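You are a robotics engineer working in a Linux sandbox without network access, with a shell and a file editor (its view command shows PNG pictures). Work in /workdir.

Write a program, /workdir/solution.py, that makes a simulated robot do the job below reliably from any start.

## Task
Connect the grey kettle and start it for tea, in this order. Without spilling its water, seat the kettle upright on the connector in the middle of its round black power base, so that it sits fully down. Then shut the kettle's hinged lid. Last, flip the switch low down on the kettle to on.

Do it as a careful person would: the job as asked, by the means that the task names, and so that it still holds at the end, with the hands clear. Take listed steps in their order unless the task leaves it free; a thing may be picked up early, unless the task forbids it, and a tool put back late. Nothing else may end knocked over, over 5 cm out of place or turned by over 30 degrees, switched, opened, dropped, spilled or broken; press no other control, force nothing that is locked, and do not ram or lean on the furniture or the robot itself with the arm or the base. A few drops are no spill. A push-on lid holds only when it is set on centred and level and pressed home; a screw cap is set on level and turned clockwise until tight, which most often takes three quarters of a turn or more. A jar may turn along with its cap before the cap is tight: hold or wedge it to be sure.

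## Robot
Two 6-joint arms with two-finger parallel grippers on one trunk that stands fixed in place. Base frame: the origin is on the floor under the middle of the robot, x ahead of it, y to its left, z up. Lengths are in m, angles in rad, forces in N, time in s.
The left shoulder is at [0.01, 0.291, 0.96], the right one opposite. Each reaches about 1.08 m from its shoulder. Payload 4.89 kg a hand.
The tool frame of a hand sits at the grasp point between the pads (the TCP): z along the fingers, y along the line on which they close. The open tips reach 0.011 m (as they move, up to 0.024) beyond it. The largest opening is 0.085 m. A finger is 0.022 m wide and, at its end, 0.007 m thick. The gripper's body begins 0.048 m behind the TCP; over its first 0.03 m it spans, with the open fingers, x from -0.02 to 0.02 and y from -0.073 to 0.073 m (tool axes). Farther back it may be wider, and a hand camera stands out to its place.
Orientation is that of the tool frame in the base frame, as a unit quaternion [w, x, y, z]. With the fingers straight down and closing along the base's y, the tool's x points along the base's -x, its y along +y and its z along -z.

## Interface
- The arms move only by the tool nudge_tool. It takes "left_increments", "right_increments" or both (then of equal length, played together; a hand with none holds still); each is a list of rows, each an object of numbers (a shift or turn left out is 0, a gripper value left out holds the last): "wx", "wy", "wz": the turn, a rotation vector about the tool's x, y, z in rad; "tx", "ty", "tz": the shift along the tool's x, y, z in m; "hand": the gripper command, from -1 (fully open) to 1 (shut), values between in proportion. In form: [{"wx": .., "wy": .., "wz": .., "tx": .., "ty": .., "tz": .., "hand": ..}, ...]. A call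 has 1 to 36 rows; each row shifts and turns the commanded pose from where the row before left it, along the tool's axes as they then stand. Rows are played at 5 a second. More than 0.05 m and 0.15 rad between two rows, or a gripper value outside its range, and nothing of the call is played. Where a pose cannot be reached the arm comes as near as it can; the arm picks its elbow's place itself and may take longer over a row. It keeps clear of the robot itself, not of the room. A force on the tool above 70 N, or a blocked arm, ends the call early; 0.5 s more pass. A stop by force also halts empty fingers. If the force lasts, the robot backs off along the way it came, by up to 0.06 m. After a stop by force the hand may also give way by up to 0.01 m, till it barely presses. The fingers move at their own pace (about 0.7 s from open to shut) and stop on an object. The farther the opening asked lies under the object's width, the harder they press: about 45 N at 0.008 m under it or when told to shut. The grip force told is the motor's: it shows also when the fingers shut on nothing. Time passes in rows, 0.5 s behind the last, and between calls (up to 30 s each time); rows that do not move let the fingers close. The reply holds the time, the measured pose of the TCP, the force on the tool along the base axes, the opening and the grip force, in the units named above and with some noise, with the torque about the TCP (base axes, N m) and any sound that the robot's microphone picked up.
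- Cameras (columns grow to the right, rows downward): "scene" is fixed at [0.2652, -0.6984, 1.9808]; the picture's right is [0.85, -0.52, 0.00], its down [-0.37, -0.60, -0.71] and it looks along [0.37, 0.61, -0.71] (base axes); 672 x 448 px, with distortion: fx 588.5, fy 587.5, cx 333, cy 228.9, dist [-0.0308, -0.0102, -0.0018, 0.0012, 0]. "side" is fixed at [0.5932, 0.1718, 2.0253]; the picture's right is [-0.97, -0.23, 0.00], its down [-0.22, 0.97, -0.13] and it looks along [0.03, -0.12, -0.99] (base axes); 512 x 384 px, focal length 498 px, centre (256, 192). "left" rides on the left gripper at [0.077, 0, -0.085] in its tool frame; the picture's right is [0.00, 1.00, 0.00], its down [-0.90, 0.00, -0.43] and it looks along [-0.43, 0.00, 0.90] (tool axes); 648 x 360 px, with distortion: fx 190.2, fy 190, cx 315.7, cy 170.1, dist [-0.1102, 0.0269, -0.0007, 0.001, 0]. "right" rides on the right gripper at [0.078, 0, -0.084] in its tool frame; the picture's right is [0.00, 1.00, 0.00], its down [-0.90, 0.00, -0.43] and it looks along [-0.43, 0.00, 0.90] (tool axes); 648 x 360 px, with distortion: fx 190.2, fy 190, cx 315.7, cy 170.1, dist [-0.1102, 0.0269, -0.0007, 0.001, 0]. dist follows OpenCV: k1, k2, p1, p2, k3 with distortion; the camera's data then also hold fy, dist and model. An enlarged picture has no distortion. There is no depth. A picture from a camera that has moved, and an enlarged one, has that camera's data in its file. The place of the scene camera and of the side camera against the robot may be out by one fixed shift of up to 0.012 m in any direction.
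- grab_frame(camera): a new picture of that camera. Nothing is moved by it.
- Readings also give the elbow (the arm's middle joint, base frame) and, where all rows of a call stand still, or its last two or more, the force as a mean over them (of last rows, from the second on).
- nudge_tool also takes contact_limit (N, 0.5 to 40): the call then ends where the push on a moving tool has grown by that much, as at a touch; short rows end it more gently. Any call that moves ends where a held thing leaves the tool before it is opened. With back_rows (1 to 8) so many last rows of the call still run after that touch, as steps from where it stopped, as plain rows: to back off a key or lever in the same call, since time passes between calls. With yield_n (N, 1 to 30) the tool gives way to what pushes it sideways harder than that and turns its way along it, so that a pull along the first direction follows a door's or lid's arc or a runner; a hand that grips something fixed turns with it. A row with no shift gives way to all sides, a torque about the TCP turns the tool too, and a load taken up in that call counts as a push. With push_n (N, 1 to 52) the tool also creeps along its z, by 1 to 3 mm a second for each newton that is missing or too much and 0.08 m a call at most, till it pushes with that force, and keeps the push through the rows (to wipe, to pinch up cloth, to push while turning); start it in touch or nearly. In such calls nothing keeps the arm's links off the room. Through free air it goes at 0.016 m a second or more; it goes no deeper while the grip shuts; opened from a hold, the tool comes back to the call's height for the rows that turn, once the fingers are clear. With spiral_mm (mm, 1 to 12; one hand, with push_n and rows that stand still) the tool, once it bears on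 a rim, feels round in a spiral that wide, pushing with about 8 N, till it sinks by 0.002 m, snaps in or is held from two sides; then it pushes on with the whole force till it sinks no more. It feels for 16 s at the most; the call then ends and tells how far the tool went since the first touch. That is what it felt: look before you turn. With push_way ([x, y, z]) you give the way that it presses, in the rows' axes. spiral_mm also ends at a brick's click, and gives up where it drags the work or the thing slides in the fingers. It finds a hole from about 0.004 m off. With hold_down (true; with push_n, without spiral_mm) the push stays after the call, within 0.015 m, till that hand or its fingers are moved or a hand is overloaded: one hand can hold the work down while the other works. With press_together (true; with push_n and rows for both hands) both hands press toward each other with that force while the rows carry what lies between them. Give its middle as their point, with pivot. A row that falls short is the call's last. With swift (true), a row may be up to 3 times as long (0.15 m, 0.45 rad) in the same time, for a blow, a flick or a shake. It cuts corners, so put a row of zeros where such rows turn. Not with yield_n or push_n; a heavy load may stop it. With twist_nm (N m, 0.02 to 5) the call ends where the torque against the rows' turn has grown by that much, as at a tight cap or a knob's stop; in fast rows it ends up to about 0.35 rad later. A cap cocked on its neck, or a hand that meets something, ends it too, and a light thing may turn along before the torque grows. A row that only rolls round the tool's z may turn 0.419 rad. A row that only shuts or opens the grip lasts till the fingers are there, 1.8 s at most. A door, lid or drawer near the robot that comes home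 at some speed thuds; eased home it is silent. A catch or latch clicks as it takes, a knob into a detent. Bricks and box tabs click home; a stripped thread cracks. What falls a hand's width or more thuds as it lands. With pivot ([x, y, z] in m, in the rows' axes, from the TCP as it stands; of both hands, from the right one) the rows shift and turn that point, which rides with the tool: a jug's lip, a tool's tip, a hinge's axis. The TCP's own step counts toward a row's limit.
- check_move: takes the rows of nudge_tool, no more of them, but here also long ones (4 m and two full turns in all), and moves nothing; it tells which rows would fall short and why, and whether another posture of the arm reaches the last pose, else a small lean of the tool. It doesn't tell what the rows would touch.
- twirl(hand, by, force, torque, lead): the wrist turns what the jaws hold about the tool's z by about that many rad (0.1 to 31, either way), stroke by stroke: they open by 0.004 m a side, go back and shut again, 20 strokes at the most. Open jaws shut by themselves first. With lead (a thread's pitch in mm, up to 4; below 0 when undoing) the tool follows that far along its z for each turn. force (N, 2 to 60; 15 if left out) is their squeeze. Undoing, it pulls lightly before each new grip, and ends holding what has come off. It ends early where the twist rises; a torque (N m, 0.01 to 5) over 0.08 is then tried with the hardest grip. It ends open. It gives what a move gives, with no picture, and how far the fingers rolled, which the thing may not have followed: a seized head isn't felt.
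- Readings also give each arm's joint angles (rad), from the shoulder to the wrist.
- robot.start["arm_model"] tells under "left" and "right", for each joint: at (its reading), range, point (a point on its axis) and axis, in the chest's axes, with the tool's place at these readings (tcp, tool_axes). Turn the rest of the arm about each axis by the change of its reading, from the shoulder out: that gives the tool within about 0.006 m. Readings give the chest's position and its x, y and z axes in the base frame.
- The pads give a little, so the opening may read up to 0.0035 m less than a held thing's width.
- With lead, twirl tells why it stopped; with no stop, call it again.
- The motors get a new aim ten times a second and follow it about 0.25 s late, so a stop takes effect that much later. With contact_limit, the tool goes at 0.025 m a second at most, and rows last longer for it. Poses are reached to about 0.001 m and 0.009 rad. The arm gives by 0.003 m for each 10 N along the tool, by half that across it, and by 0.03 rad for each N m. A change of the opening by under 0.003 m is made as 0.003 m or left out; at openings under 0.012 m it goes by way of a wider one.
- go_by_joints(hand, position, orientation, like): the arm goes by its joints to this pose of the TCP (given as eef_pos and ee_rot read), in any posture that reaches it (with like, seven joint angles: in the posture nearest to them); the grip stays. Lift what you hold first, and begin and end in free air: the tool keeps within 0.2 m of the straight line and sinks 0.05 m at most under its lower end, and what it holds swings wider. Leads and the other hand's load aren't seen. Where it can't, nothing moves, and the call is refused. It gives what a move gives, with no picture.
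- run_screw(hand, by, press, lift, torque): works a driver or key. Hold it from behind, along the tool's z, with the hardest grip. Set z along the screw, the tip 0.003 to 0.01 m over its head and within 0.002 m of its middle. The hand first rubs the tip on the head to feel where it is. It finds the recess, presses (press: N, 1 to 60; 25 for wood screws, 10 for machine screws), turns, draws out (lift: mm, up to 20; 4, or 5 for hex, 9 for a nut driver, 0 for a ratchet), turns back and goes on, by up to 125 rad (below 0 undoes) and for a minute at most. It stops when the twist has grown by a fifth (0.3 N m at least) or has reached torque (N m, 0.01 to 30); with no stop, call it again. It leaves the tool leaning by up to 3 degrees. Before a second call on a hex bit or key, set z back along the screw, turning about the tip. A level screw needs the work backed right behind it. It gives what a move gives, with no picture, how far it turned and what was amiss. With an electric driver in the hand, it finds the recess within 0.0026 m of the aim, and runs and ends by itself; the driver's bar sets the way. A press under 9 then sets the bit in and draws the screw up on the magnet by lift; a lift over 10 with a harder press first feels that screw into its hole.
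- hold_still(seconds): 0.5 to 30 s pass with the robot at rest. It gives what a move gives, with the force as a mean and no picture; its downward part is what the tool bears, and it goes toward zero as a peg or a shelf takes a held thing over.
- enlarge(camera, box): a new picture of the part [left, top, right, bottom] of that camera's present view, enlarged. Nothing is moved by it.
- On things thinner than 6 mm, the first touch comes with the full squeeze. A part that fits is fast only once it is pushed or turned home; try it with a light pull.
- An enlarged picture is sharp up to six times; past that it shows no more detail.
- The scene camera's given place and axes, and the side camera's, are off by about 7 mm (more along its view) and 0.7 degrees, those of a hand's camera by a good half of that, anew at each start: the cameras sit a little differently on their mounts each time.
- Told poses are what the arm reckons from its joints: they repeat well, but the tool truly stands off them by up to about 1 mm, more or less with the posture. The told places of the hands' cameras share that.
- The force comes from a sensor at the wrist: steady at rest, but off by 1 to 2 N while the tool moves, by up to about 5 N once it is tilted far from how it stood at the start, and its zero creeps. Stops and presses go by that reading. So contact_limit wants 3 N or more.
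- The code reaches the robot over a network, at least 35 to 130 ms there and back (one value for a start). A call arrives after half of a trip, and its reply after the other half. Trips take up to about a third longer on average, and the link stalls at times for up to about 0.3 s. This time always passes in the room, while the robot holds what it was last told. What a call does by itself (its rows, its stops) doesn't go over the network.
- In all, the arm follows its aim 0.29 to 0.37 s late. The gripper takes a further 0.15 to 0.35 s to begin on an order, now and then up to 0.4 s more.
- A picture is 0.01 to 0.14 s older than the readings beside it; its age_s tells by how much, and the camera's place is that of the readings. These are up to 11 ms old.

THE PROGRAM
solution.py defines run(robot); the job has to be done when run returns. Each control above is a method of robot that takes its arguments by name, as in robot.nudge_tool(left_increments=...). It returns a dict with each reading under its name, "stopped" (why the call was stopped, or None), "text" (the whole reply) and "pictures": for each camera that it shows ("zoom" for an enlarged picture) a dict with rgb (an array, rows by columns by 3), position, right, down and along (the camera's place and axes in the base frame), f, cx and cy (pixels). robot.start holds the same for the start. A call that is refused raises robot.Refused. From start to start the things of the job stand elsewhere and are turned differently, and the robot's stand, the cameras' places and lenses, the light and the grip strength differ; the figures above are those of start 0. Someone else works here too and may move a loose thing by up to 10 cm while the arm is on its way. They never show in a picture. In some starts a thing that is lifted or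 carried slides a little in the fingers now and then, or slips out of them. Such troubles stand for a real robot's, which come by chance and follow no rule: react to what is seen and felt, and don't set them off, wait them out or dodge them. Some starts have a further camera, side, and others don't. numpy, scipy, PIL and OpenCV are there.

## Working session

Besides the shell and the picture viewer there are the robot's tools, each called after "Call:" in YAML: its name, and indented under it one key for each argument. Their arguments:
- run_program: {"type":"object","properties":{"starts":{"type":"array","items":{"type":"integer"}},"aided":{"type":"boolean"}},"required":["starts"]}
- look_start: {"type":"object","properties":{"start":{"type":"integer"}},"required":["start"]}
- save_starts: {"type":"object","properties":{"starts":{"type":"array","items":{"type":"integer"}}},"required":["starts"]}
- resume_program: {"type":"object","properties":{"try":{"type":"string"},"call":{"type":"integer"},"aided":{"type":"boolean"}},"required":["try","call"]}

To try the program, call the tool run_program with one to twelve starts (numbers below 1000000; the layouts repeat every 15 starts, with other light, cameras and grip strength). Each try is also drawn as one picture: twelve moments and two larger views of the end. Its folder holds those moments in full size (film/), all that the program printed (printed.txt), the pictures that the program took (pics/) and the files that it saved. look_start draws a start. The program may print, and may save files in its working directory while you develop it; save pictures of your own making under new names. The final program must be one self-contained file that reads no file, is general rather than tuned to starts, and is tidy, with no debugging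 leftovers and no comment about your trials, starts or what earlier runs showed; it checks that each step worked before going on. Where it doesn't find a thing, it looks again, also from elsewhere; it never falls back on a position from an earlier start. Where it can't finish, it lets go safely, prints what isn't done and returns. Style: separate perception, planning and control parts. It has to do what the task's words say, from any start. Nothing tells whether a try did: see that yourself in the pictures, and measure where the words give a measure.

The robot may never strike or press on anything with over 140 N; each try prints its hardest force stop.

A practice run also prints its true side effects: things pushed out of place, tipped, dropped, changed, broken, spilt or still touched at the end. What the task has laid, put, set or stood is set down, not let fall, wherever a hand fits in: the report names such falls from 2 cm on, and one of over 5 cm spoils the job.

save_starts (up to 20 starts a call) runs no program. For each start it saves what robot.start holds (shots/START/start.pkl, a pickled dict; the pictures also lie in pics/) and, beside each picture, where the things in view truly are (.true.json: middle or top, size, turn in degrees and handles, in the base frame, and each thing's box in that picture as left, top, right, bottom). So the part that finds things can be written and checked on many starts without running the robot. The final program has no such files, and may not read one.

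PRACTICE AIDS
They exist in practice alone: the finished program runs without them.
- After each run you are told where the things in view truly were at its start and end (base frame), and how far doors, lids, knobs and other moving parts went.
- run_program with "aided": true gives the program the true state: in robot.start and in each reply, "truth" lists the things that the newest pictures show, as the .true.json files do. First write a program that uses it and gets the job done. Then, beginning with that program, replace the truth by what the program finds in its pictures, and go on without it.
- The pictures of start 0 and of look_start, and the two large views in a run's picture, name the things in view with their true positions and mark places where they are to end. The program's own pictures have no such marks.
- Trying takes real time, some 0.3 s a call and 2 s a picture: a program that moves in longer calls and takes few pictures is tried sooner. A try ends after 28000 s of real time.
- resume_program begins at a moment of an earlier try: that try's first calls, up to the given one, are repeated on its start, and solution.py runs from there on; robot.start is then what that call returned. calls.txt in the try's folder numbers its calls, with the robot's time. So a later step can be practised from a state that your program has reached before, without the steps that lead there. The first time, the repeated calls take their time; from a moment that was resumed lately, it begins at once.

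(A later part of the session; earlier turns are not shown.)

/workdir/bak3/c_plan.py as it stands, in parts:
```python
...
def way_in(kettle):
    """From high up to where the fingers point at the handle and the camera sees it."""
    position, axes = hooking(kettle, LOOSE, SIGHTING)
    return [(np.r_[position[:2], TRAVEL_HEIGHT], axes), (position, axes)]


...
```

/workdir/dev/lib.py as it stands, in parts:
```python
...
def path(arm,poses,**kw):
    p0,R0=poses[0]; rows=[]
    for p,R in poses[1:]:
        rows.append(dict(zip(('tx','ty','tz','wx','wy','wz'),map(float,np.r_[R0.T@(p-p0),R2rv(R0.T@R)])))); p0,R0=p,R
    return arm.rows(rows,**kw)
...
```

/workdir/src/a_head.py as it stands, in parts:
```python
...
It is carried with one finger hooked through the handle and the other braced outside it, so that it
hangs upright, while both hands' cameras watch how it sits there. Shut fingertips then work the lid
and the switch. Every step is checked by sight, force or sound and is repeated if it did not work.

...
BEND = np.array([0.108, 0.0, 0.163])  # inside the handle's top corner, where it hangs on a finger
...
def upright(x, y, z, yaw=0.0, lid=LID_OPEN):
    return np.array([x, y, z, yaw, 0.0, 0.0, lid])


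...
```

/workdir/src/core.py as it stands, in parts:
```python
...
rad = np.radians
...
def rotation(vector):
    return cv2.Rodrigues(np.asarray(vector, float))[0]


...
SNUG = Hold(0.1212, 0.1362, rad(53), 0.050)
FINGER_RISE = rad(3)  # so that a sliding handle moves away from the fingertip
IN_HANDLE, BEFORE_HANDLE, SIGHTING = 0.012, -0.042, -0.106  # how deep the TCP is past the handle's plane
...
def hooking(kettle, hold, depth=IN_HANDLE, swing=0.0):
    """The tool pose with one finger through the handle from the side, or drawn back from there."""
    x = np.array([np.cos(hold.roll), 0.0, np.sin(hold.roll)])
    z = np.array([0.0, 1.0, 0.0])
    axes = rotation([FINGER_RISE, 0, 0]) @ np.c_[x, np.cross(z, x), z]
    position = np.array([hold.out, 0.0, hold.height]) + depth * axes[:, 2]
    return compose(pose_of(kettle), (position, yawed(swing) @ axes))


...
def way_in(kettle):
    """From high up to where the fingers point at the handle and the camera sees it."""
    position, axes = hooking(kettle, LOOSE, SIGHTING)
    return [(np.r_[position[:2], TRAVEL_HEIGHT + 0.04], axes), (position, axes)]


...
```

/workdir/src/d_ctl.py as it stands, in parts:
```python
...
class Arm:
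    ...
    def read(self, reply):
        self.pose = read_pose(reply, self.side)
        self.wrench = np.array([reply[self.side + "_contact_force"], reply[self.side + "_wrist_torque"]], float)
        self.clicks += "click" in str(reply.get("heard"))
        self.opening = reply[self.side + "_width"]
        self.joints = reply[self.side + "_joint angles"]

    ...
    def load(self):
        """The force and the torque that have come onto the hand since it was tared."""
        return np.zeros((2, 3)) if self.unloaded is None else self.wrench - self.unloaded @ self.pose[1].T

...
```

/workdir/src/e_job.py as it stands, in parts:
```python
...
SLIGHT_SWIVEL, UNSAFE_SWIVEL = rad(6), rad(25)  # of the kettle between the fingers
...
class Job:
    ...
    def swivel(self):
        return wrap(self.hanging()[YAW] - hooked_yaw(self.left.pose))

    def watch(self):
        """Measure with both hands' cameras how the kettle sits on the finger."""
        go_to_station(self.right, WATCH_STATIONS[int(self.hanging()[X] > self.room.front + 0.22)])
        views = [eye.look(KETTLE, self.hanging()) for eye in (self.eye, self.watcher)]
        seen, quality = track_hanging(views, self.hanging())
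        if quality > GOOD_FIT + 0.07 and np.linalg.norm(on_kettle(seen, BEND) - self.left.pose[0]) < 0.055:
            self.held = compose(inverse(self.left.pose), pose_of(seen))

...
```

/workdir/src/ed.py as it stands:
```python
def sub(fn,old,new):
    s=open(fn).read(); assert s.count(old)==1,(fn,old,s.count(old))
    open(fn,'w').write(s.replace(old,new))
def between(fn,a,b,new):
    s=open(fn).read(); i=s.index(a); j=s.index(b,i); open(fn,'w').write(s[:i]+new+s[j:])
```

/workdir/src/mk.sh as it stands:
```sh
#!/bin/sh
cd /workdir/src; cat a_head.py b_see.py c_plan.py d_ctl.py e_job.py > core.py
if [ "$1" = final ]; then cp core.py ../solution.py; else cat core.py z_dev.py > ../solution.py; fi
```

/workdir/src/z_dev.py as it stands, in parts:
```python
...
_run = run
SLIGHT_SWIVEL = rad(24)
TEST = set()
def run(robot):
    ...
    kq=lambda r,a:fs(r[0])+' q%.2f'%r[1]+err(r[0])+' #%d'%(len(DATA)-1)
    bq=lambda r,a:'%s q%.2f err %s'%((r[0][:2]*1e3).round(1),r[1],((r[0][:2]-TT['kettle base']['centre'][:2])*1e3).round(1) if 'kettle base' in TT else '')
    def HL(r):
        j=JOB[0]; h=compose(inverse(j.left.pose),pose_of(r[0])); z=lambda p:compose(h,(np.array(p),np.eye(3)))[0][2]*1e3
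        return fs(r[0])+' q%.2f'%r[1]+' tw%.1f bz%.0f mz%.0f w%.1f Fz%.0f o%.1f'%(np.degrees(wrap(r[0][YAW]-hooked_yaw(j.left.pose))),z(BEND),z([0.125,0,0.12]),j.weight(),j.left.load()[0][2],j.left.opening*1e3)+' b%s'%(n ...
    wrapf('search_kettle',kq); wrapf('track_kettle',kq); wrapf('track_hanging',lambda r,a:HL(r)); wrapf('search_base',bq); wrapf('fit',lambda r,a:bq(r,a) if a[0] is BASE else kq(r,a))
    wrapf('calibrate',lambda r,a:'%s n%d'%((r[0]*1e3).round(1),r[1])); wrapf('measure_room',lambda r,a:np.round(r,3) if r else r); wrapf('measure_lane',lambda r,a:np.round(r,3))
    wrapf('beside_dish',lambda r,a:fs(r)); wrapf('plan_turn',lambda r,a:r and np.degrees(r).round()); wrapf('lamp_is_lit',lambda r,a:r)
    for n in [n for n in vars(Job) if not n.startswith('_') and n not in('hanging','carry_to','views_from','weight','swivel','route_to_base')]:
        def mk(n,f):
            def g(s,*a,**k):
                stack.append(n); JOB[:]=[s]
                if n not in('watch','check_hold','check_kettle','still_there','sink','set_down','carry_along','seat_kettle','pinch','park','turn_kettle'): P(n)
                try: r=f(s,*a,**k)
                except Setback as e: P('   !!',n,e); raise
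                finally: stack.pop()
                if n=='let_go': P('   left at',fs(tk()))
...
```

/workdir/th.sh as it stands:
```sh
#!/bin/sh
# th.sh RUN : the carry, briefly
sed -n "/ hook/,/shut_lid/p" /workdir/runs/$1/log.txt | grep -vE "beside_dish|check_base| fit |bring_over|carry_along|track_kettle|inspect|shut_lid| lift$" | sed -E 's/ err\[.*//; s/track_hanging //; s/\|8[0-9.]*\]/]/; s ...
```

```bash
cd /workdir; cat src/t_re.py; ls runs | grep -E "^03[3-6]"; tail -5 runs/036_start300/solution.py | head -0; grep -n "FINGER_RISE *=" runs/036_start300/solution.py; grep -n "rad(6)\|rad(-6)\|PITCH\|DIP" final_v1.py; for d in 033_start186 030_start175; do echo $d; ./th.sh $d | head -40; done
```

```text
from core import *
import json,sys,glob,os
from PIL import Image
run=sys.argv[1]; lo,hi=int(sys.argv[2]),int(sys.argv[3])
ML=np.array(eval(sys.argv[4]))/1e3; MR=np.array(eval(sys.argv[5]))/1e3
P=f'/workdir/runs/{run}/pics/'
def pic(n):
    j=json.load(open(P+n+'.json')); j['rgb']=np.array(Image.open(P+n+'.png').convert('RGB')); return j
def cam(j): return np.array(j['position']),Rotation.from_matrix(np.array([j[k] for k in('right','down','along')]).T).as_matrix()
# camera in the tool's frame, from the start (fingers down)
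S={}
for side in('left','right'):
    c=cam(pic('000_'+side)); R=np.diag([-1.,1,-1]); off=np.array([0.077,0,-0.085] if side=='left' else [0.078,0,-0.084])
    S[side]=(off,R.T@c[1])
def fs(s): return '[%.1f %.1f %.1f|%.1f %.1f %.1f]'%(*(s[:3]*1e3),*np.degrees([wrap(s[3]),*s[4:6]]))
names=sorted(os.path.basename(f)[:-4] for f in glob.glob(P+'*_zoom.png')); names=[n for n in names if lo<=int(n[:3])<=hi]
held=None; i=0
while i+1<len(names):
    a,b=pic(names[i]),pic(names[i+1])
    if a['position'][2]>1.25: i+=1; continue
    i+=2
    tl=compose(cam(a),inverse(S['left'])); tr=compose(cam(b),inverse(S['right']))
    vs=[View(a,tl,0.052,ML),View(b,tr,0.085,MR)]
    if held is None:
        held=inverse(hooking(upright(0,0,0),SNUG))
    e=state_of(compose(tl,held),LID_OPEN)
    k,q=track_hanging(vs,e)
    if q<0.66:
        g=[fit(KETTLE,state_of(compose(pose_of(e),(BEND-R@BEND+[0,dy,0],R)),LID_OPEN),FLOATING,vs,(0.02,0.014,0.01,0.006,0.004,0.0025)) for y in(-30,-15,0) for r in(-8,0,8) for dy in (0,0.012) for R in [rotation(rad([r,0,y]))]]
        k,q=max(g+[(k,q)],key=lambda r:r[1])
    held=compose(inverse(tl),pose_of(k))
    bend=compose(held,(BEND,np.eye(3)))[0]; mid=compose(held,(np.array([0.125,0,0.12]),np.eye(3)))[0]
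    hp=np.degrees(np.arcsin(tl[1][2,2])); roll=np.degrees(np.arcsin(tl[1][2,0]))
    print(names[i-2][:3],fs(k),'q%.2f'%q,'tw%.1f'%np.degrees(wrap(k[YAW]-hooked_yaw(tl))),'own tilt',np.degrees(yawed(-k[YAW])@[k[4],k[5],0])[:2].round(1),'bend',(bend*1e3).round(1),'mid',(mid*1e3).round(1),'pitch%.1f roll%.1f'%(hp,roll),flush=True)
033_start180
033_start181
033_start182
033_start184
033_start185
033_start186
033_start189
033_start192
033_start194
033_start202
034_start300
034_start301
034_start302
034_start303
034_start304
034_start305
034_start306
034_start307
034_start308
034_start309
034_start310
034_start311
035_start300
036_start186
036_start300
036_start302
036_start309
522:FINGER_RISE = rad(-6)
1347:FINGER_RISE = rad(3)
540:    axes = rotation([-rad(6), 0, 0]) @ np.c_[x, np.cross(z, x), z]
033_start186
 93 hook
125 [489 52 919|-118 -2.2 1.4] q0.84
129 [489 51 921|-119 -0.2 0.3] q0.84
133 [490 59 923|-118 0.2 -0.2] q0.84
139 [489 152 921|-110 -0.5 -0.1] q0.81
146 [489 249 921|-103 0.0 0.3] q0.81
157 [627 237 935|-131 1.0 3.2] q0.78
161 [627 236 931|-131 1.5 2.8] q0.78
170 [741 250 939|-136 1.7 2.8] q0.75
179 [873 245 940|-139 3.0 3.4] q0.76
179 lower_into_dish
183 [869 249 940|-140 3.0 3.8] q0.79
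200 [878 249 921|-141 3.5 0.6] q0.77
205 [876 252 936|-140 3.9 2.0] q0.74
209 [871 252 939|-139 2.2 3.6] q0.77
209 lower_into_dish
213 [868 241 939|-142 2.6 3.8] q0.79
217 [869 241 928|-142 3.0 3.4] q0.79
221 [868 249 928|-139 2.4 3.8] q0.77
229 stop: 3 the held thing left the tool F [-3.0, -0.5, -7.2]
232 [871 248 916|-136 -0.2 0.5] q0.81
232 let_go
233 stop: 4 the held thing left the tool F [-4.2, -0.4, 1.4]
247 left at [870 249 916|-136 0.1 0.1]
030_start175
 95 hook
127 [543 75 927|-120 -0.1 0.3] q0.85
131 [541 75 922|-120 0.2 0.5] q0.85
134 [533 76 922|-120 0.1 0.2] q0.87
140 [532 146 923|-114 0.2 0.3] q0.85
146 [531 218 921|-108 0.2 0.4] q0.88
156 [644 206 918|-130 -2.0 3.8] q0.88
159 [644 205 921|-131 1.0 1.7] q0.87
166 [750 218 939|-137 1.4 1.1] q0.84
174 [857 219 939|-137 1.4 1.7] q0.83
181 [972 214 939|-142 3.6 2.0] q0.78
181 lower_into_dish
185 [970 214 940|-143 2.2 2.2] q0.79
189 [967 215 940|-144 1.8 2.2] q0.79
208 [973 216 919|-144 2.2 -0.1] q0.81
213 [964 212 926|-145 1.3 4.0] q0.76
217 [965 212 939|-145 2.4 2.8] q0.77
217 lower_into_dish
221 [966 191 940|-154 3.6 2.1] q0.75
225 [965 192 929|-153 3.1 2.5] q0.79
229 [973 212 929|-150 4.7 3.0] q0.77
233 [969 214 929|-151 3.4 3.4] q0.80
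237 [967 215 928|-151 2.8 3.5] q0.77
246 stop: 3 the held thing left the tool F [0.0, 3.5, 1.2]
248 [972 215 917|-148 0.3 -0.1] q0.79
248 let_go
266 left at [974 215 916|-148 -0.1 -0.0]
```

```bash
cd /workdir; grep calibrate runs/035_start300/log.txt; ML=$(grep calibrate runs/035_start300/log.txt | head -1 | sed -E 's/.*calibrate (\[.*\]).*/\1/; s/\[ +/[/; s/ +\]/]/; s/ +/,/g'); MR=$(grep calibrate runs/035_start300/log.txt | tail -1 | sed -E 's/.*calibrate (\[.*\]).*/\1/; s/\[ +/[/; s/ +\]/]/; s/ +/,/g'); ls runs/034_start300/pics | wc -l; cd src; timeout 500 python t_re.py 034_start300 0 90 "$ML" "$MR" 2>&1 | head -34 | cut -c1-170
```

```text
 27.3    calibrate [ 2.8 -1.1  5.9 -0.9  1.3 -1.1] n724
 39.9    calibrate [-4.3  1.8  2.2 -0.1  8.2 -0.8] n568
208
040 [653.2 -75.5 1246.2|103.2 -11.5 -100.8] q0.56 tw-150.1 own tilt [-95.5  34.2] bend [ -8.6  24.8 -46.2] mid [-47.2  48.5 -36.8] pitch-72.1 roll-17.9
073 [537.2 110.6 1023.3|-86.1 -1.1 -60.7] q0.88 tw51.5 own tilt [60.5 -5.3] bend [ 54.  -21.9 -55.1] mid [ 33.9 -31.7 -14.7] pitch-5.9 roll69.3
```

```bash
cd /workdir; python - <<'E'
import json,glob,os
o=[]
for f in sorted(glob.glob('runs/034_start300/pics/*_zoom.json')):
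    j=json.load(open(f)); o.append('%s:%.2f'%(os.path.basename(f)[:3],j['position'][2]))
print(' '.join(o))
E
```

```text
005:1.39 009:1.41 013:1.37 017:1.43 020:1.44 026:1.41 029:1.42 036:1.31 040:1.19 051:1.31 055:1.39 058:1.41 062:1.33 064:1.33 073:1.13 083:1.13 085:1.42 089:1.12 091:1.42 094:1.12 096:1.42 100:1.12 102:1.42 106:1.12 108:1.42 113:1.12 115:1.41 117:1.41 121:1.14 123:1.41 126:1.14 128:1.41 132:1.14 134:1.41 137:1.14 139:1.41 143:1.14 145:1.41 148:1.14 150:1.41 154:1.12 156:1.41 160:1.12 163:1.42 166:1.12 168:1.42 172:1.13 174:1.42 177:1.13 179:1.42 183:1.15 185:1.42 188:1.16 190:1.42 194:1.15 196:1.42 200:1.16 202:1.42 205:1.18 207:1.42 210:1.18 212:1.42 224:1.44 227:1.43 230:1.37 235:1.31 238:1.19 247:1.31 250:1.39 253:1.41 257:1.33 259:1.33 265:1.13 274:1.13 276:1.42 279:1.12 281:1.42 285:1.12 287:1.42 290:1.12 292:1.42 295:1.12 297:1.42 302:1.12 304:1.41 306:1.41 309:1.14 311:1.41 314:1.14 316:1.41 320:1.14 322:1.41 334:1.12 336:1.41 347:1.43 350:1.26 357:1.43 360:1.25 368:1.43 371:1.25
```

```bash
cd /workdir/src; sed -i 's/^held=None/FINGER_RISE=rad(-6); import core; core.FINGER_RISE=rad(-6)\nheld=None/' t_re.py; timeout 550 python t_re.py 034_start300 83 212 "[2.8,-1.1,5.9,-0.9,1.3,-1.1]" "[-4.3,1.8,2.2,-0.1,8.2,-0.8]" 2>&1 | cut -c1-170
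```

```text
083 [586.3 -27.1 925.0|-136.2 -1.3 2.2] q0.78 tw1.4 own tilt [-0.6 -2.5] bend [ 14.9 -30.6 -13.3] mid [-7.4  9.7 -8.8] pitch-6.0 roll52.8
089 [586.2 -27.7 922.0|-136.2 0.2 0.3] q0.77 tw1.4 own tilt [-0.3 -0.1] bend [ 14.7 -31.1 -13.1] mid [-7.5  9.3 -8.6] pitch-5.8 roll50.3
094 [580.8 -24.4 921.9|-136.3 0.3 0.5] q0.78 tw1.3 own tilt [-0.5 -0.2] bend [ 15.  -30.9 -13.5] mid [-7.2  9.4 -9.1] pitch-5.9 roll50.2
100 [592.5 73.9 923.6|-130.0 1.5 1.2] q0.80 tw-3.3 own tilt [-1.9  0.3] bend [ 16.4 -31.7  -5.4] mid [-6.3  8.5 -3. ] pitch-6.3 roll50.2
106 [579.3 188.6 923.0|-117.7 0.7 1.7] q0.88 tw-2.6 own tilt [-1.9 -0.1] bend [ 16.6 -32.2  -4.9] mid [-6.   8.1 -2.6] pitch-5.9 roll50.5
113 [679.4 187.1 923.8|-137.5 0.8 1.7] q0.84 tw-3.2 own tilt [-1.7 -0.7] bend [ 16.5 -32.6  -5.1] mid [-5.7  7.9 -2.9] pitch-6.0 roll50.5
121 [778.2 188.4 940.5|-148.2 1.4 0.9] q0.85 tw-3.1 own tilt [-1.7 -0. ] bend [ 16.  -32.9  -5. ] mid [-6.1  7.7 -2.7] pitch-6.0 roll49.7
126 [880.3 178.8 940.5|-153.9 3.0 2.0] q0.80 tw-8.9 own tilt [-3.6 -0.5] bend [ 17.2 -33.6  -0.5] mid [-5.   7.  -1.2] pitch-6.2 roll49.5
132 [964.9 180.5 930.2|-162.7 6.3 8.4] q0.76 tw-17.6 own tilt [-8.6 -6.2] bend [ 16.4 -32.8   4. ] mid [-5.   7.4 -4. ] pitch-6.2 roll51.8
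137 [973.9 168.6 942.6|-167.2 7.0 2.8] q0.79 tw-22.1 own tilt [-7.5 -1.1] bend [ 16.7 -32.4   3.8] mid [-5.2  7.6 -4. ] pitch-5.5 roll46.9
143 [878.9 186.3 940.7|-167.7 6.2 3.9] q0.83 tw-22.7 own tilt [-6.9 -2.5] bend [ 16.7 -32.7   4.1] mid [-5.2  7.3 -3.5] pitch-5.9 roll48.2
148 [778.1 188.3 939.2|-167.8 6.2 4.2] q0.84 tw-22.7 own tilt [-6.9 -2.8] bend [ 16.8 -32.3   3.7] mid [-5.3  7.6 -3.9] pitch-6.0 roll48.7
154 [679.9 188.8 925.5|-157.1 5.3 5.1] q0.83 tw-22.3 own tilt [-6.8 -2.6] bend [ 16.9 -32.4   3.5] mid [-5.2  7.5 -4.2] pitch-5.6 roll48.6
160 [581.9 187.2 921.7|-137.8 3.2 6.9] q0.85 tw-22.4 own tilt [-7.  -2.9] bend [ 16.7 -32.1   3.9] mid [-5.5  7.7 -3.8] pitch-6.0 roll48.9
166 [581.3 81.8 922.0|-148.9 4.6 6.0] q0.83 tw-23.0 own tilt [-7.  -2.8] bend [ 17.  -31.5   3. ] mid [-5.6  8.1 -4.6] pitch-6.3 roll49.1
172 [573.8 -37.8 917.9|-167.4 5.4 8.3] q0.69 tw-29.7 own tilt [-7.1 -7. ] bend [ 19.1 -29.7   5. ] mid [-3.4  9.1 -6.2] pitch-5.9 roll51.5
177 [577.9 -43.8 920.7|-178.7 13.1 5.3] q0.81 tw-41.7 own tilt [-13.2  -5. ] bend [ 16.4 -23.    7.5] mid [-9.5 11.3 -9.4] pitch-5.6 roll48.8
183 [571.9 -46.0 924.5|176.1 13.1 11.1] q0.80 tw-47.0 own tilt [-12.3 -11.9] bend [ 16.6 -21.1   8.9] mid [ -9.3  11.3 -11.4] pitch-6.2 roll53.6
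188 [563.4 -50.5 927.6|170.9 14.4 13.4] q0.75 tw-52.2 own tilt [-12.1 -15.5] bend [ 16.5 -19.5   8.3] mid [ -9.3  11.3 -14.6] pitch-6.6 roll54.5
194 [569.1 -49.8 924.4|155.7 13.4 11.1] q0.77 tw-66.6 own tilt [ -7.7 -15.7] bend [ 19.3 -16.1   1.9] mid [ -8.9  11.3 -22.4] pitch-5.3 roll54.5
200 [571.6 -49.1 926.6|153.4 16.0 10.2] q0.78 tw-69.0 own tilt [ -9.7 -16.3] bend [ 17.4 -11.1   2.7] mid [-12.3  14.1 -22.3] pitch-5.9 roll54.8
205 [592.6 -69.1 911.3|159.2 5.5 8.9] q0.47 tw-63.0 own tilt [ -2.  -10.3] bend [-9.5  3.7 11.6] mid [-39.5  33.8  -6.5] pitch-6.1 roll57.7
210 [592.9 -69.7 912.8|159.8 4.5 7.9] q0.50 tw-62.3 own tilt [-1.5 -9. ] bend [-15.8   9.3  10.4] mid [-46.1  39.8  -6.6] pitch-6.1 roll57.7
```

```bash
cd /workdir/src; cat > e2.py <<'E'
from ed import *
sub('c_plan.py','FINGER_RISE = rad(3)  # so that a sliding handle moves away from the fingertip','FINGER_DIP = rad(6)  # raises the forearm over the toaster')
sub('c_plan.py','rotation([FINGER_RISE, 0, 0])','rotation([-FINGER_DIP, 0, 0])')
sub('c_plan.py','TRAVEL_HEIGHT + 0.04], axes)','TRAVEL_HEIGHT], axes)')
sub('z_dev.py','SLIGHT_SWIVEL = rad(24)\n','')
E
python e2.py; ./mk.sh; diff ../final_v1.py core.py | grep -v '^---' | cut -c1-140 | head -230
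```

```text
11a12
> import contextlib
521a523
> FINGER_DIP = rad(6)  # raises the forearm over the toaster
540c542
<     axes = rotation([-rad(6), 0, 0]) @ np.c_[x, np.cross(z, x), z]
>     axes = rotation([-FINGER_DIP, 0, 0]) @ np.c_[x, np.cross(z, x), z]
654c656,659
<         return (apart(kettle, parked) < 0.03 and -rad(18) < wrap(kettle[YAW] - parked[YAW]) < rad(10)
>         off, askew = apart(kettle, parked), wrap(kettle[YAW] - parked[YAW])
>         if off < 0.008 and abs(askew) < rad(4):
>             return True
>         return (off < 0.03 and -rad(18) < askew < rad(10)
724,726c729,740
< # It changes between the two high up, near the robot: (pose, joint angles near that posture).
< POINTING = leaning((0.34, 0.10, WORKTOP + 0.48), 0.0, rad(18)), [0.6, -0.3, 0.0, 1.4, 1.4, 1.7, 0.6]
< FLIPPED = hooking(upright(0.49, 0.15, WORKTOP + 0.34, rad(-135)), LOOSE), [0.0, -0.4, 0.0, 1.5, -0.4, -0.8, -0.6]
> # It changes between the two high up, near the robot, where there is a choice of flipped poses.
> POINTING = leaning((0.34, 0.10, WORKTOP + 0.48), 0.0, rad(18))
> FLIPPED = [leaning((0.41, 0.055, WORKTOP + 0.475), rad(-45), rad(tilt), rad(-160)) for tilt in (75, 65, 84)]
> POINTING_JOINTS, FLIPPED_JOINTS = [0.6, -0.3, 0.0, 1.4, 1.4, 1.7, 0.6], [0.0, -0.4, 0.0, 1.5, -0.4, -0.8, -0.6]
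> 
> 
> class Setback(Exception):
>     """A step did not work. The hands are free and high up, so it can be tried again."""
> 
> 
> class Stuck(Exception):
>     """The hand cannot move on without dragging the kettle along."""
819,826c833,835
<     def set_wrist(self, flipped):
<         """From high up, change between the wrist's two postures."""
<         if flipped == self.flipped:
<             return
<         self.move((FLIPPED if self.flipped else POINTING)[0])
<         (position, axes), like = FLIPPED if flipped else POINTING
<         x, y, z, w = map(float, Rotation.from_matrix(axes).as_quat())
<         reply = self.robot.go_by_joints(hand=self.side, position=position.tolist(), orientation=[w, x, y, z], like=like)
>     def go_by_joints(self, pose, like):
>         x, y, z, w = map(float, Rotation.from_matrix(pose[1]).as_quat())
>         reply = self.robot.go_by_joints(hand=self.side, position=pose[0].tolist(), orientation=[w, x, y, z], like=like)
829a839,848
>     def set_wrist(self, flipped):
>         """From high up, change between the wrist's two postures."""
>         for pose in FLIPPED:
>             if flipped != self.flipped:
>                 self.move(POINTING if flipped else pose)
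>                 with contextlib.suppress(self.robot.Refused):
>                     self.go_by_joints(*((pose, FLIPPED_JOINTS) if flipped else (POINTING, POINTING_JOINTS)))
>         if flipped != self.flipped:
>             raise Setback("the wrist did not change its posture")
> 
871a891
> SLIGHT_SWIVEL, UNSAFE_SWIVEL = rad(6), rad(25)  # of the kettle between the fingers
875,882d894
< class Setback(Exception):
<     """A step did not work. The hands are free and high up, so it can be tried again."""
< 
< 
< class Stuck(Exception):
<     """The hand cannot move on without dragging the kettle along."""
< 
< 
1067a1080,1084
>         self.lift(kettle, HIGH_CARRY if from_base else LOW_CARRY)
> 
>     def lift(self, kettle, height):
>         """From the loose hold, brace the handle and raise the kettle's foot to that height."""
>         arm = self.left
1070d1086
<         height = HIGH_CARRY if from_base else LOW_CARRY
1073a1090,1102
>     def square_up(self):
>         """Loosen the hold on the resting kettle and turn the hand square to its handle. Returns its state."""
>         arm, resting = self.left, self.hanging()
>         kettle = at_height(resting, resting[Z] - FOOT_RADIUS * tilt_of(resting))
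>         for _ in range(4):
>             arm.move(hooking(kettle, LOOSE), speed=0.02, exact=True, opening=LOOSE.opening)
>             self.held = compose(inverse(arm.pose), pose_of(kettle))
>             self.watch()
>             kettle = self.hanging()
>             if np.linalg.norm(hooking(kettle, LOOSE)[0] - arm.pose[0]) < 0.004 and abs(self.swivel()) < rad(3):
>                 break
>         return kettle
> 
1083c1112
<         return abs(wrap(self.hanging()[YAW] - hooked_yaw(self.left.pose)))
>         return wrap(self.hanging()[YAW] - hooked_yaw(self.left.pose))
1096a1126,1127
>             if abs(self.swivel()) > UNSAFE_SWIVEL:  # any correction in the air would make it swivel on
>                 return
1111c1142,1143
<             arrived = self.left.move(carrying(state, self.held), speed=speed, exact=True, touch=20)
>             headed = upright(*state[:3], state[YAW] - np.clip(self.swivel(), -rad(15), rad(15)))
>             arrived = self.left.move(carrying(headed, self.held), speed=speed, exact=True, touch=20)
1134c1166
<             if apart(self.hanging(), goal) > 0.003:
>             if apart(self.hanging(), goal) > 0.003 and abs(self.swivel()) < UNSAFE_SWIVEL:
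1139,1140c1171,1178
<         self.left.move(shifted(self.left.aim, 0.02 * UP), speed=0.02)
<         self.check_hold(HIGH_CARRY)
>         if abs(self.swivel()) < SLIGHT_SWIVEL:
>             self.left.move(shifted(self.left.aim, 0.02 * UP), speed=0.02)
>             self.check_hold(HIGH_CARRY)
>             return False
>         resting = self.square_up()
>         if is_seated(resting, goal, askew=rad(0.4)):
>             return True
>         self.lift(resting, HIGH_CARRY)
1170,1173c1208,1213
<     def put_back(self, route):
<         """Carry the kettle back along its route and stand it on the worktop."""
<         all(self.carry_to(state) for state in route[::-1])
<         self.set_down()
>     def renew_hold(self, state):
>         """Stand the swivelled kettle on the worktop under that state and take it up afresh."""
>         if abs(self.swivel()) < UNSAFE_SWIVEL:
>             self.carry_to(state, speed=0.03)
>         self.sink(WORKTOP)
>         self.lift(self.square_up(), state[Z])
1176c1216
<         """Carry the kettle through the route's states, adding them to those passed."""
>         """Carry the kettle through the route's states, adding them to those passed. Returns whether it got through."""
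1178,1180c1218,1219
<             if not self.carry_to(state) or self.swivel() > rad(16):
<                 self.put_back(passed or route[:1])
<                 raise Setback("the kettle slid too far or met something on its way")
>             if not self.carry_to(state):
>                 return False
1181a1221,1228
>             if abs(self.swivel()) > SLIGHT_SWIVEL and apart(state, self.base) > BASE_RADIUS + FOOT_RADIUS + 0.015:
>                 self.renew_hold(state)
>         return True
> 
>     def put_back(self, route):
>         """Carry the kettle back along its route and stand it on the worktop."""
>         self.carry_along(route[::-1], [])
>         self.set_down()
1186,1189c1233,1235
<     def carry_to_base(self):
<         self.find_base()
<         self.hook(from_base=False)
<         route, passed = self.route_to_base(), []
>     def bring_over_base(self, passed):
>         """Carry the kettle along its route, with another look at the base before the last stretch."""
>         route = self.route_to_base()
1191c1237,1238
<         self.carry_along([state for state in route if state[X] <= halt], passed)
>         if not self.carry_along([state for state in route if state[X] <= halt], passed):
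>             return False
1194c1241,1249
<         self.carry_along([state for state in route if state[X] > passed[-1][X] + 0.05] + [goal], passed)
>         return self.carry_along([state for state in route if state[X] > passed[-1][X] + 0.05] + [goal], passed)
> 
>     def carry_to_base(self):
>         self.find_base()
>         self.hook(from_base=False)
>         passed = []
>         if not self.bring_over_base(passed):
>             self.put_back(passed)
>             raise Setback("the kettle met something on its way")
1196c1251
<         if not any(self.swivel() < rad(22) and self.lower_into_dish(goal, way) for way in ways):
>         if not any(self.lower_into_dish(passed[-1], way) for way in ways):
1268c1323
<             arm.swing(POINTING[0], 0.0)
>             arm.swing(POINTING, 0.0)
```

```bash
cd /workdir/src; cat > e3.py <<'E'
from ed import *
f='e_job.py'
sub(f,'SLIGHT_SWIVEL, UNSAFE_SWIVEL = rad(6), rad(25)  # of the kettle between the fingers','SLIGHT_SLIP, UNSAFE_SLIP = 0.004, 0.016  # of the handle on the finger')
sub(f,'''    def watch(self):''','''    def slip(self):
        """How far the handle has crept toward the fingertip, or slid round between the fingers."""
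        creep = (self.held[0] + self.held[1] @ BEND)[Z] + IN_HANDLE
        return max(creep, 0.04 * abs(self.swivel()))

    def watch(self):''')
s=open(f).read()
s=s.replace('abs(self.swivel()) > UNSAFE_SWIVEL:  # any correction in the air would make it swivel on','self.slip() > UNSAFE_SLIP:  # any correction in the air would make it slide on')
s=s.replace('abs(self.swivel()) < UNSAFE_SWIVEL','self.slip() < UNSAFE_SLIP').replace('abs(self.swivel()) < SLIGHT_SWIVEL','self.slip() < SLIGHT_SLIP').replace('abs(self.swivel()) > SLIGHT_SWIVEL','self.slip() > SLIGHT_SLIP')
s=s.replace('Stand the swivelled kettle on the worktop under that state and take it up afresh.','Stand the kettle on the worktop under that state and take it up afresh.')
assert 'SWIVEL' not in s
open(f,'w').write(s)
sub('z_dev.py',"'swivel',","'swivel','slip',")
sub('a_head.py','''hangs upright, while both hands' cameras watch how it sits there. Shut fingertips then work the lid
and the switch. Every step is checked by sight, force or sound and is repeated if it did not work.''','''hangs upright. Both hands' cameras watch how it sits there; if it slides, it is set down and taken up
afresh. Shut fingertips then work the lid and the switch. Every step is checked by sight, force or
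sound and is repeated if it did not work.''')
E
python e3.py; ./mk.sh; grep -n "slip" e_job.py
```

```text
236:    def slip(self):
253:            if self.slip() > UNSAFE_SLIP:  # any correction in the air would make it slide on
293:            if apart(self.hanging(), goal) > 0.003 and self.slip() < UNSAFE_SLIP:
298:        if self.slip() < SLIGHT_SLIP:
337:        if self.slip() < UNSAFE_SLIP:
348:            if self.slip() > SLIGHT_SLIP and apart(state, self.base) > BASE_RADIUS + FOOT_RADIUS + 0.015:
```

Call:
run_program:
  starts: [300,175,186,172,160,302]
  aided: true

```text
start 300: the program ran to its end; ended at 295 s after 174 calls; force stops 0; side effects: none; picture: runs/040_start300/film.png
truly, at the start (base frame, m): kettle middle [0.604, -0.012, 0.998], turned 163.0 degrees; kettle base middle [0.974, 0.189, 0.911], turned 50.0 degrees; kettle lid middle [0.583, -0.006, 1.156], turned to 82.0 degrees (shut 0.0, open 82.0); kettle switch middle [0.609, 0.087, 0.922], turned to 0.0 degrees (shut 0.0, open 14.0)
truly, at the end (base frame, m): kettle middle [0.95, 0.173, 1.014], turned -143.0 degrees; kettle base middle [0.98, 0.194, 0.911], turned 42.0 degrees; kettle lid middle [0.973, 0.189, 1.115], turned to -0.0 degrees (shut 0.0, open 82.0); kettle switch middle [0.874, 0.235, 0.929], turned to 14.0 degrees (shut 0.0, open 14.0)
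truly, parts that move: kettle lid turns from 0 (shut) to 82 (open) degrees: 82 at the start, -0 to 82 on the way, -0 at the end; kettle switch turns from 0 (shut) to 14 (open) degrees: 0 at the start, 0 to 14 on the way, 14 at the end; sandwich press lid turns from 0 (shut) to 100 (open) degrees: -0 at the start, -0 to -0 on the way, -0 at the end; kitchen scale tare button slides from 0 (shut) to 2 (open) mm: -0 at the start, -0 to -0 on the way, -0 at the end; top drawer slides from 0 (shut) to 475 (open) mm: 0 at the start, 0 to 0 on the way, 0 at the end; sandwich press switch turns from -7 (shut) to 7 (open) degrees: -7 at the start, -7 to -7 on the way, -7 at the end; toaster lever slides from 0 (shut) to 76 (open) mm: -0 at the start, -0 to -0 on the way, -0 at the end; toaster browning dial turns from 0 (shut) to 250 (open) degrees: 100 at the start, 100 to 100 on the way, 100 at the end
The kettle is seated, shut and on.

start 175: the program ran to its end; ended at 318 s after 201 calls; force stops 0; side effects: none; picture: runs/040_start175/film.png
truly, at the start (base frame, m): kettle middle [0.59, 0.108, 0.998], turned 110.0 degrees; kettle base middle [0.969, 0.219, 0.911], turned 83.0 degrees; kettle lid middle [0.582, 0.129, 1.156], turned to 82.0 degrees (shut 0.0, open 82.0); kettle switch middle [0.673, 0.164, 0.922], turned to 0.0 degrees (shut 0.0, open 14.0)
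truly, at the end (base frame, m): kettle middle [0.95, 0.194, 1.014], turned -133.0 degrees; kettle base middle [0.974, 0.221, 0.911], turned 79.0 degrees; kettle lid middle [0.97, 0.214, 1.115], turned to -0.0 degrees (shut 0.0, open 82.0); kettle switch middle [0.865, 0.242, 0.929], turned to 14.0 degrees (shut 0.0, open 14.0)
truly, parts that move: kettle lid turns from 0 (shut) to 82 (open) degrees: 82 at the start, -0 to 82 on the way, -0 at the end; kettle switch turns from 0 (shut) to 14 (open) degrees: 0 at the start, 0 to 14 on the way, 14 at the end; toaster lever slides from 0 (shut) to 76 (open) mm: -0 at the start, -0 to -0 on the way, -0 at the end; toaster browning dial turns from 0 (shut) to 250 (open) degrees: 100 at the start, 100 to 100 on the way, 100 at the end; sandwich press lid turns from 0 (shut) to 100 (open) degrees: -0 at the start, -0 to -0 on the way, -0 at the end; top drawer slides from 0 (shut) to 475 (open) mm: 0 at the start, 0 to 0 on the way, 0 at the end; sandwich press switch turns from -7 (shut) to 7 (open) degrees: -7 at the start, -7 to -7 on the way, -7 at the end; kitchen scale tare button slides from 0 (shut) to 2 (open) mm: -0 at the start, -0 to -0 on the way, -0 at the end
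The kettle is seated, shut and on.

start 186: the program ran to its end; ended at 448 s after 321 calls; force stops 0; side effects: none; picture: runs/040_start186/film.png
truly, at the start (base frame, m): kettle middle [0.489, 0.04, 0.998], turned -38.0 degrees; kettle base middle [0.867, 0.251, 0.911], turned -116.0 degrees; kettle lid middle [0.506, 0.027, 1.156], turned to 82.0 degrees (shut 0.0, open 82.0); kettle switch middle [0.449, -0.051, 0.922], turned to 0.0 degrees (shut 0.0, open 14.0)
truly, at the end (base frame, m): kettle middle [0.852, 0.226, 1.014], turned -127.0 degrees; kettle base middle [0.867, 0.251, 0.911], turned -116.0 degrees; kettle lid middle [0.87, 0.248, 1.115], turned to -0.0 degrees (shut 0.0, open 82.0); kettle switch middle [0.762, 0.264, 0.929], turned to 14.0 degrees (shut 0.0, open 14.0)
truly, parts that move: kettle lid turns from 0 (shut) to 82 (open) degrees: 82 at the start, -0 to 82 on the way, -0 at the end; kettle switch turns from 0 (shut) to 14 (open) degrees: 0 at the start, 0 to 14 on the way, 14 at the end; toaster lever slides from 0 (shut) to 76 (open) mm: -0 at the start, -0 to -0 on the way, -0 at the end; sandwich press switch turns from -7 (shut) to 7 (open) degrees: -7 at the start, -7 to -7 on the way, -7 at the end; sandwich press lid turns from 0 (shut) to 100 (open) degrees: -0 at the start, -0 to -0 on the way, -0 at the end; kitchen scale tare button slides from 0 (shut) to 2 (open) mm: -0 at the start, -0 to -0 on the way, -0 at the end; top drawer slides from 0 (shut) to 475 (open) mm: 0 at the start, 0 to 0 on the way, 0 at the end; toaster browning dial turns from 0 (shut) to 250 (open) degrees: 100 at the start, 100 to 100 on the way, 100 at the end
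The kettle is seated, shut and on.

start 172: the program ran to its end; ended at 361 s after 237 calls; force stops 0; side effects: none; picture: runs/040_start172/film.png
truly, at the start (base frame, m): kettle middle [0.475, 0.04, 0.998], turned -86.0 degrees; kettle base middle [0.95, 0.255, 0.911], turned 96.0 degrees; kettle lid middle [0.477, 0.018, 1.156], turned to 82.0 degrees (shut 0.0, open 82.0); kettle switch middle [0.38, 0.009, 0.922], turned to 0.0 degrees (shut 0.0, open 14.0)
truly, at the end (base frame, m): kettle middle [0.934, 0.226, 1.014], turned -126.0 degrees; kettle base middle [0.957, 0.254, 0.911], turned 92.0 degrees; kettle lid middle [0.951, 0.248, 1.115], turned to -0.0 degrees (shut 0.0, open 82.0); kettle switch middle [0.843, 0.262, 0.929], turned to 14.0 degrees (shut 0.0, open 14.0)
truly, parts that move: kettle lid turns from 0 (shut) to 82 (open) degrees: 82 at the start, -0 to 82 on the way, -0 at the end; kettle switch turns from 0 (shut) to 14 (open) degrees: 0 at the start, 0 to 14 on the way, 14 at the end; toaster lever slides from 0 (shut) to 76 (open) mm: -0 at the start, -0 to -0 on the way, -0 at the end; sandwich press switch turns from -7 (shut) to 7 (open) degrees: -7 at the start, -7 to -7 on the way, -7 at the end; sandwich press lid turns from 0 (shut) to 100 (open) degrees: -0 at the start, -0 to -0 on the way, -0 at the end; kitchen scale tare button slides from 0 (shut) to 2 (open) mm: -0 at the start, -0 to -0 on the way, -0 at the end; top drawer slides from 0 (shut) to 475 (open) mm: 0 at the start, 0 to 0 on the way, 0 at the end; toaster browning dial turns from 0 (shut) to 250 (open) degrees: 100 at the start, 100 to 100 on the way, 100 at the end
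The kettle is seated, shut and on.

start 160: the program ran to its end; ended at 319 s after 200 calls; force stops 0; side effects: none; picture: runs/040_start160/film.png
truly, at the start (base frame, m): kettle middle [0.59, 0.108, 0.998], turned 110.0 degrees; kettle base middle [0.969, 0.219, 0.911], turned 83.0 degrees; kettle lid middle [0.582, 0.129, 1.156], turned to 82.0 degrees (shut 0.0, open 82.0); kettle switch middle [0.673, 0.164, 0.922], turned to 0.0 degrees (shut 0.0, open 14.0)
truly, at the end (base frame, m): kettle middle [0.951, 0.193, 1.014], turned -132.0 degrees; kettle base middle [0.975, 0.221, 0.911], turned 79.0 degrees; kettle lid middle [0.971, 0.213, 1.115], turned to -0.0 degrees (shut 0.0, open 82.0); kettle switch middle [0.865, 0.239, 0.929], turned to 14.0 degrees (shut 0.0, open 14.0)
truly, parts that move: kettle lid turns from 0 (shut) to 82 (open) degrees: 82 at the start, -0 to 82 on the way, -0 at the end; kettle switch turns from 0 (shut) to 14 (open) degrees: 0 at the start, 0 to 14 on the way, 14 at the end; toaster lever slides from 0 (shut) to 76 (open) mm: -0 at the start, -0 to -0 on the way, -0 at the end; toaster browning dial turns from 0 (shut) to 250 (open) degrees: 100 at the start, 100 to 100 on the way, 100 at the end; sandwich press lid turns from 0 (shut) to 100 (open) degrees: -0 at the start, -0 to -0 on the way, -0 at the end; top drawer slides from 0 (shut) to 475 (open) mm: 0 at the start, 0 to 0 on the way, 0 at the end; sandwich press switch turns from -7 (shut) to 7 (open) degrees: -7 at the start, -7 to -7 on the way, -7 at the end; kitchen scale tare button slides from 0 (shut) to 2 (open) mm: -0 at the start, -0 to -0 on the way, -0 at the end
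The kettle is seated, shut and on.

start 302: the program ran to its end; ended at 279 s after 158 calls; force stops 0; side effects: none; picture: runs/040_start302/film.png
truly, at the start (base frame, m): kettle middle [0.579, 0.176, 0.998], turned -19.0 degrees; kettle base middle [0.925, 0.19, 0.911], turned 64.0 degrees; kettle lid middle [0.6, 0.17, 1.156], turned to 82.0 degrees (shut 0.0, open 82.0); kettle switch middle [0.569, 0.077, 0.922], turned to 0.0 degrees (shut 0.0, open 14.0)
truly, at the end (base frame, m): kettle middle [0.901, 0.169, 1.014], turned -145.0 degrees; kettle base middle [0.925, 0.19, 0.911], turned 64.0 degrees; kettle lid middle [0.924, 0.185, 1.115], turned to -0.0 degrees (shut 0.0, open 82.0); kettle switch middle [0.826, 0.234, 0.929], turned to 14.0 degrees (shut 0.0, open 14.0)
truly, parts that move: kettle lid turns from 0 (shut) to 82 (open) degrees: 82 at the start, -0 to 82 on the way, -0 at the end; kettle switch turns from 0 (shut) to 14 (open) degrees: 0 at the start, 0 to 14 on the way, 14 at the end; toaster lever slides from 0 (shut) to 76 (open) mm: -0 at the start, -0 to -0 on the way, -0 at the end; sandwich press lid turns from 0 (shut) to 100 (open) degrees: -0 at the start, -0 to -0 on the way, -0 at the end; sandwich press switch turns from -7 (shut) to 7 (open) degrees: -7 at the start, -7 to -7 on the way, -7 at the end; toaster browning dial turns from 0 (shut) to 250 (open) degrees: 100 at the start, 100 to 100 on the way, 100 at the end; toaster cancel button slides from 0 (shut) to 2 (open) mm: -0 at the start, -0 to -0 on the way, -0 at the end
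The kettle is seated, shut and on.
```

```bash
cd /workdir; for s in 300 175 186; do echo == $s; ./th.sh 040_start$s | sed -E 's/ b\[.*//'; done; grep -c "outside" runs/040*/log.txt
```

```text
== 300
 90 hook
120 stop: 2 the held thing left the tool F [-0.8, -1.5, 0.0]
123 [590 -24 902|-135 0.2 -0.2] q0.78 tw2.2 bz-10 mz-5 w1.2 Fz1 o50
127 [585 -27 916|-135 -1.8 1.9] q0.79 tw1.9 bz-11 mz-6 w12 Fz-14 o53
131 [585 -28 921|-135 -0.4 -0.1] q0.77 tw1.7 bz-11 mz-6 w13 Fz-14 o53
135 [581 -24 922|-137 0.2 -0.0] q0.79 tw1.5 bz-11 mz-6 w13 Fz-14 o53
142 [578 80 921|-125 -0.2 1.1] q0.82 tw2.0 bz-10 mz-6 w12 Fz-14 o55
149 [580 186 921|-114 -0.1 0.5] q0.88 tw2.2 bz-10 mz-5 w13 Fz-14 o55
158 [679 186 924|-135 -0.0 0.7] q0.85 tw1.0 bz-10 mz-6 w13 Fz-14 o55
165 [776 188 939|-144 0.3 0.2] q0.87 tw1.5 bz-10 mz-6 w13 Fz-13 o54
172 [881 183 942|-146 1.1 -0.1] q0.81 tw-0.6 bz-5 mz-2 w13 Fz-14 o52
179 [974 187 939|-145 0.6 0.5] q0.78 tw-0.1 bz-5 mz-1 w13 Fz-13 o52
179 lower_into_dish
198 [975 190 918|-144 1.2 -0.6] q0.82 tw0.2 bz-6 mz-2 w8.9 Fz-1 o51
198 let_go
218 left at [975 191 915|-143 -0.1 0.0]
== 175
 95 hook
126 [539 74 928|-120 -0.1 0.6] q0.86 tw1.3 bz-11 mz-6 w12 Fz-14 o51
130 [539 73 921|-120 -0.2 0.3] q0.82 tw1.4 bz-10 mz-6 w13 Fz-13 o51
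133 [533 77 922|-121 0.3 0.0] q0.87 tw1.1 bz-10 mz-6 w13 Fz-13 o51
139 [532 147 922|-115 0.2 0.7] q0.87 tw1.4 bz-10 mz-5 w13 Fz-14 o51
145 [532 217 921|-109 0.2 0.5] q0.88 tw1.6 bz-10 mz-5 w13 Fz-14 o51
154 [642 217 922|-127 -0.0 0.1] q0.87 tw1.2 bz-10 mz-5 w13 Fz-14 o51
161 [749 218 938|-133 0.3 0.5] q0.79 tw1.2 bz-10 mz-6 w13 Fz-14 o51
169 [858 217 939|-133 0.4 0.4] q0.83 tw1.0 bz-11 mz-7 w12 Fz-14 o51
177 [964 218 939|-132 0.6 0.5] q0.77 tw0.9 bz-12 mz-8 w12 Fz-13 o50
177 lower_into_dish
188 stop: 3 the held thing left the tool F [0.3, 3.7, 2.5]
190 [965 215 919|-135 2.2 1.4] q0.79 tw-1.2 bz-10 mz-8 w2.1 Fz-5 o47
191 stop: 1 the held thing left the tool F [0.6, 4.0, 1.6]
193 [966 216 919|-135 2.5 0.9] q0.81 tw-1.4 bz-9 mz-7 w-0.3 Fz-0 o50
198 [969 214 937|-136 1.3 1.4] q0.75 tw-2.2 bz-8 mz-6 w12 Fz-14 o50
198 lower_into_dish
203 [968 185 940|-144 1.5 1.0] q0.79 tw-2.2 bz-8 mz-6 w12 Fz-14 o50
207 [967 185 929|-144 1.5 0.9] q0.78 tw-2.2 bz-8 mz-6 w12 Fz-13 o50
212 [965 217 928|-133 0.8 1.5] q0.77 tw-2.7 bz-9 mz-7 w13 Fz-14 o50
221 stop: 1 the held thing left the tool F [0.4, 3.5, 0.7]
223 [968 216 917|-133 0.2 0.4] q0.77 tw-3.1 bz-11 mz-8 w0.2 Fz0 o50
223 let_go
240 left at [971 216 915|-133 -0.1 0.1]
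== 186
 94 hook
126 [491 53 920|-117 -2.0 1.2] q0.86 tw2.5 bz-6 mz-1 w12 Fz-13 o50
130 [491 53 921|-117 -0.0 0.4] q0.84 tw2.4 bz-6 mz-1 w12 Fz-14 o50
134 [489 60 922|-120 0.2 0.5] q0.82 tw2.1 bz-6 mz-1 w12 Fz-14 o51
134 renew_hold
137 [488 60 921|-119 0.0 0.4] q0.83 tw2.2 bz-6 mz-1 w12 Fz-8 o51
152 [493 66 903|-119 1.7 -1.2] q0.86 tw2.5 bz-5 mz-0 w10 Fz-1 o50
152 square_up
157 [493 61 900|-118 0.4 -0.2] q0.85 tw0.8 bz-9 mz-4 w-2.1 Fz3 o55
161 [494 62 900|-118 0.4 -0.2] q0.86 tw0.2 bz-15 mz-10 w-0.1 Fz0 o55
168 [497 54 919|-116 -1.9 1.4] q0.84 tw1.5 bz-7 mz-2 w12 Fz-14 o50
172 [497 54 921|-116 0.0 0.2] q0.85 tw1.2 bz-7 mz-3 w13 Fz-14 o50
179 [489 153 921|-112 -0.2 0.8] q0.85 tw1.6 bz-7 mz-2 w12 Fz-13 o50
179 renew_hold
183 [489 154 922|-112 0.1 0.4] q0.82 tw1.6 bz-7 mz-2 w13 Fz-13 o50
198 [490 155 901|-112 0.6 -0.2] q0.86 tw1.1 bz-7 mz-2 w9.0 Fz-0 o50
198 square_up
203 [492 154 901|-111 0.2 -0.1] q0.83 tw1.4 bz-11 mz-6 w0.0 Fz-0 o56
207 [492 154 901|-111 0.2 -0.1] q0.83 tw-0.2 bz-14 mz-10 w0.5 Fz-0 o56
214 [494 146 918|-109 -2.5 0.9] q0.84 tw2.4 bz-6 mz-2 w12 Fz-13 o50
218 [496 145 921|-110 0.2 0.4] q0.83 tw1.6 bz-7 mz-2 w12 Fz-13 o50
225 [488 249 922|-104 -0.1 -0.0] q0.83 tw1.9 bz-7 mz-2 w13 Fz-13 o50
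225 renew_hold
229 [490 249 921|-105 -0.0 0.4] q0.82 tw1.5 bz-7 mz-2 w13 Fz-13 o50
244 [491 250 901|-105 0.3 -0.1] q0.84 tw1.0 bz-7 mz-2 w10 Fz1 o51
244 square_up
249 [493 249 900|-103 0.2 -0.2] q0.87 tw2.0 bz-10 mz-4 w-0.1 Fz1 o56
253 [493 249 900|-103 0.2 -0.2] q0.84 tw-0.1 bz-15 mz-10 w-0.1 Fz1 o56
260 [497 242 918|-101 -2.5 0.3] q0.84 tw2.1 bz-7 mz-2 w12 Fz-13 o50
264 [497 241 921|-102 -0.3 0.5] q0.83 tw1.5 bz-7 mz-2 w13 Fz-13 o50
274 [615 249 931|-123 0.0 -0.1] q0.80 tw1.4 bz-7 mz-2 w13 Fz-8 o51
274 renew_hold
278 [617 249 932|-123 0.0 -0.0] q0.82 tw1.5 bz-8 mz-3 w13 Fz-8 o51
298 stop: 3 the held thing left the tool F [-0.1, 1.7, 0.7]
300 [617 251 901|-122 0.3 -0.5] q0.80 tw3.1 bz-6 mz-1 w-0.3 Fz0 o53
300 square_up
305 [617 250 900|-121 0.1 -0.4] q0.82 tw0.8 bz-13 mz-7 w-0.1 Fz0 o56
312 [617 243 927|-119 -2.7 1.3] q0.78 tw2.2 bz-7 mz-2 w12 Fz-14 o50
316 [618 241 932|-119 -0.1 0.2] q0.80 tw1.5 bz-7 mz-3 w13 Fz-14 o50
325 [739 249 938|-127 -0.1 0.7] q0.76 tw1.4 bz-9 mz-4 w13 Fz-14 o51
334 [869 251 940|-127 0.4 -0.0] q0.82 tw1.3 bz-9 mz-5 w13 Fz-8 o51
334 lower_into_dish
350 [871 250 917|-127 0.0 -0.0] q0.84 tw1.1 bz-8 mz-3 w11 Fz-1 o50
350 let_go
357 stop: 18 the held thing left the tool F [-1.3, 1.0, 0.4]
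371 left at [871 251 916|-127 0.0 -0.1]
runs/040_start160/log.txt:0
runs/040_start172/log.txt:0
runs/040_start175/log.txt:0
runs/040_start186/log.txt:0
runs/040_start300/log.txt:0
runs/040_start302/log.txt:0
```

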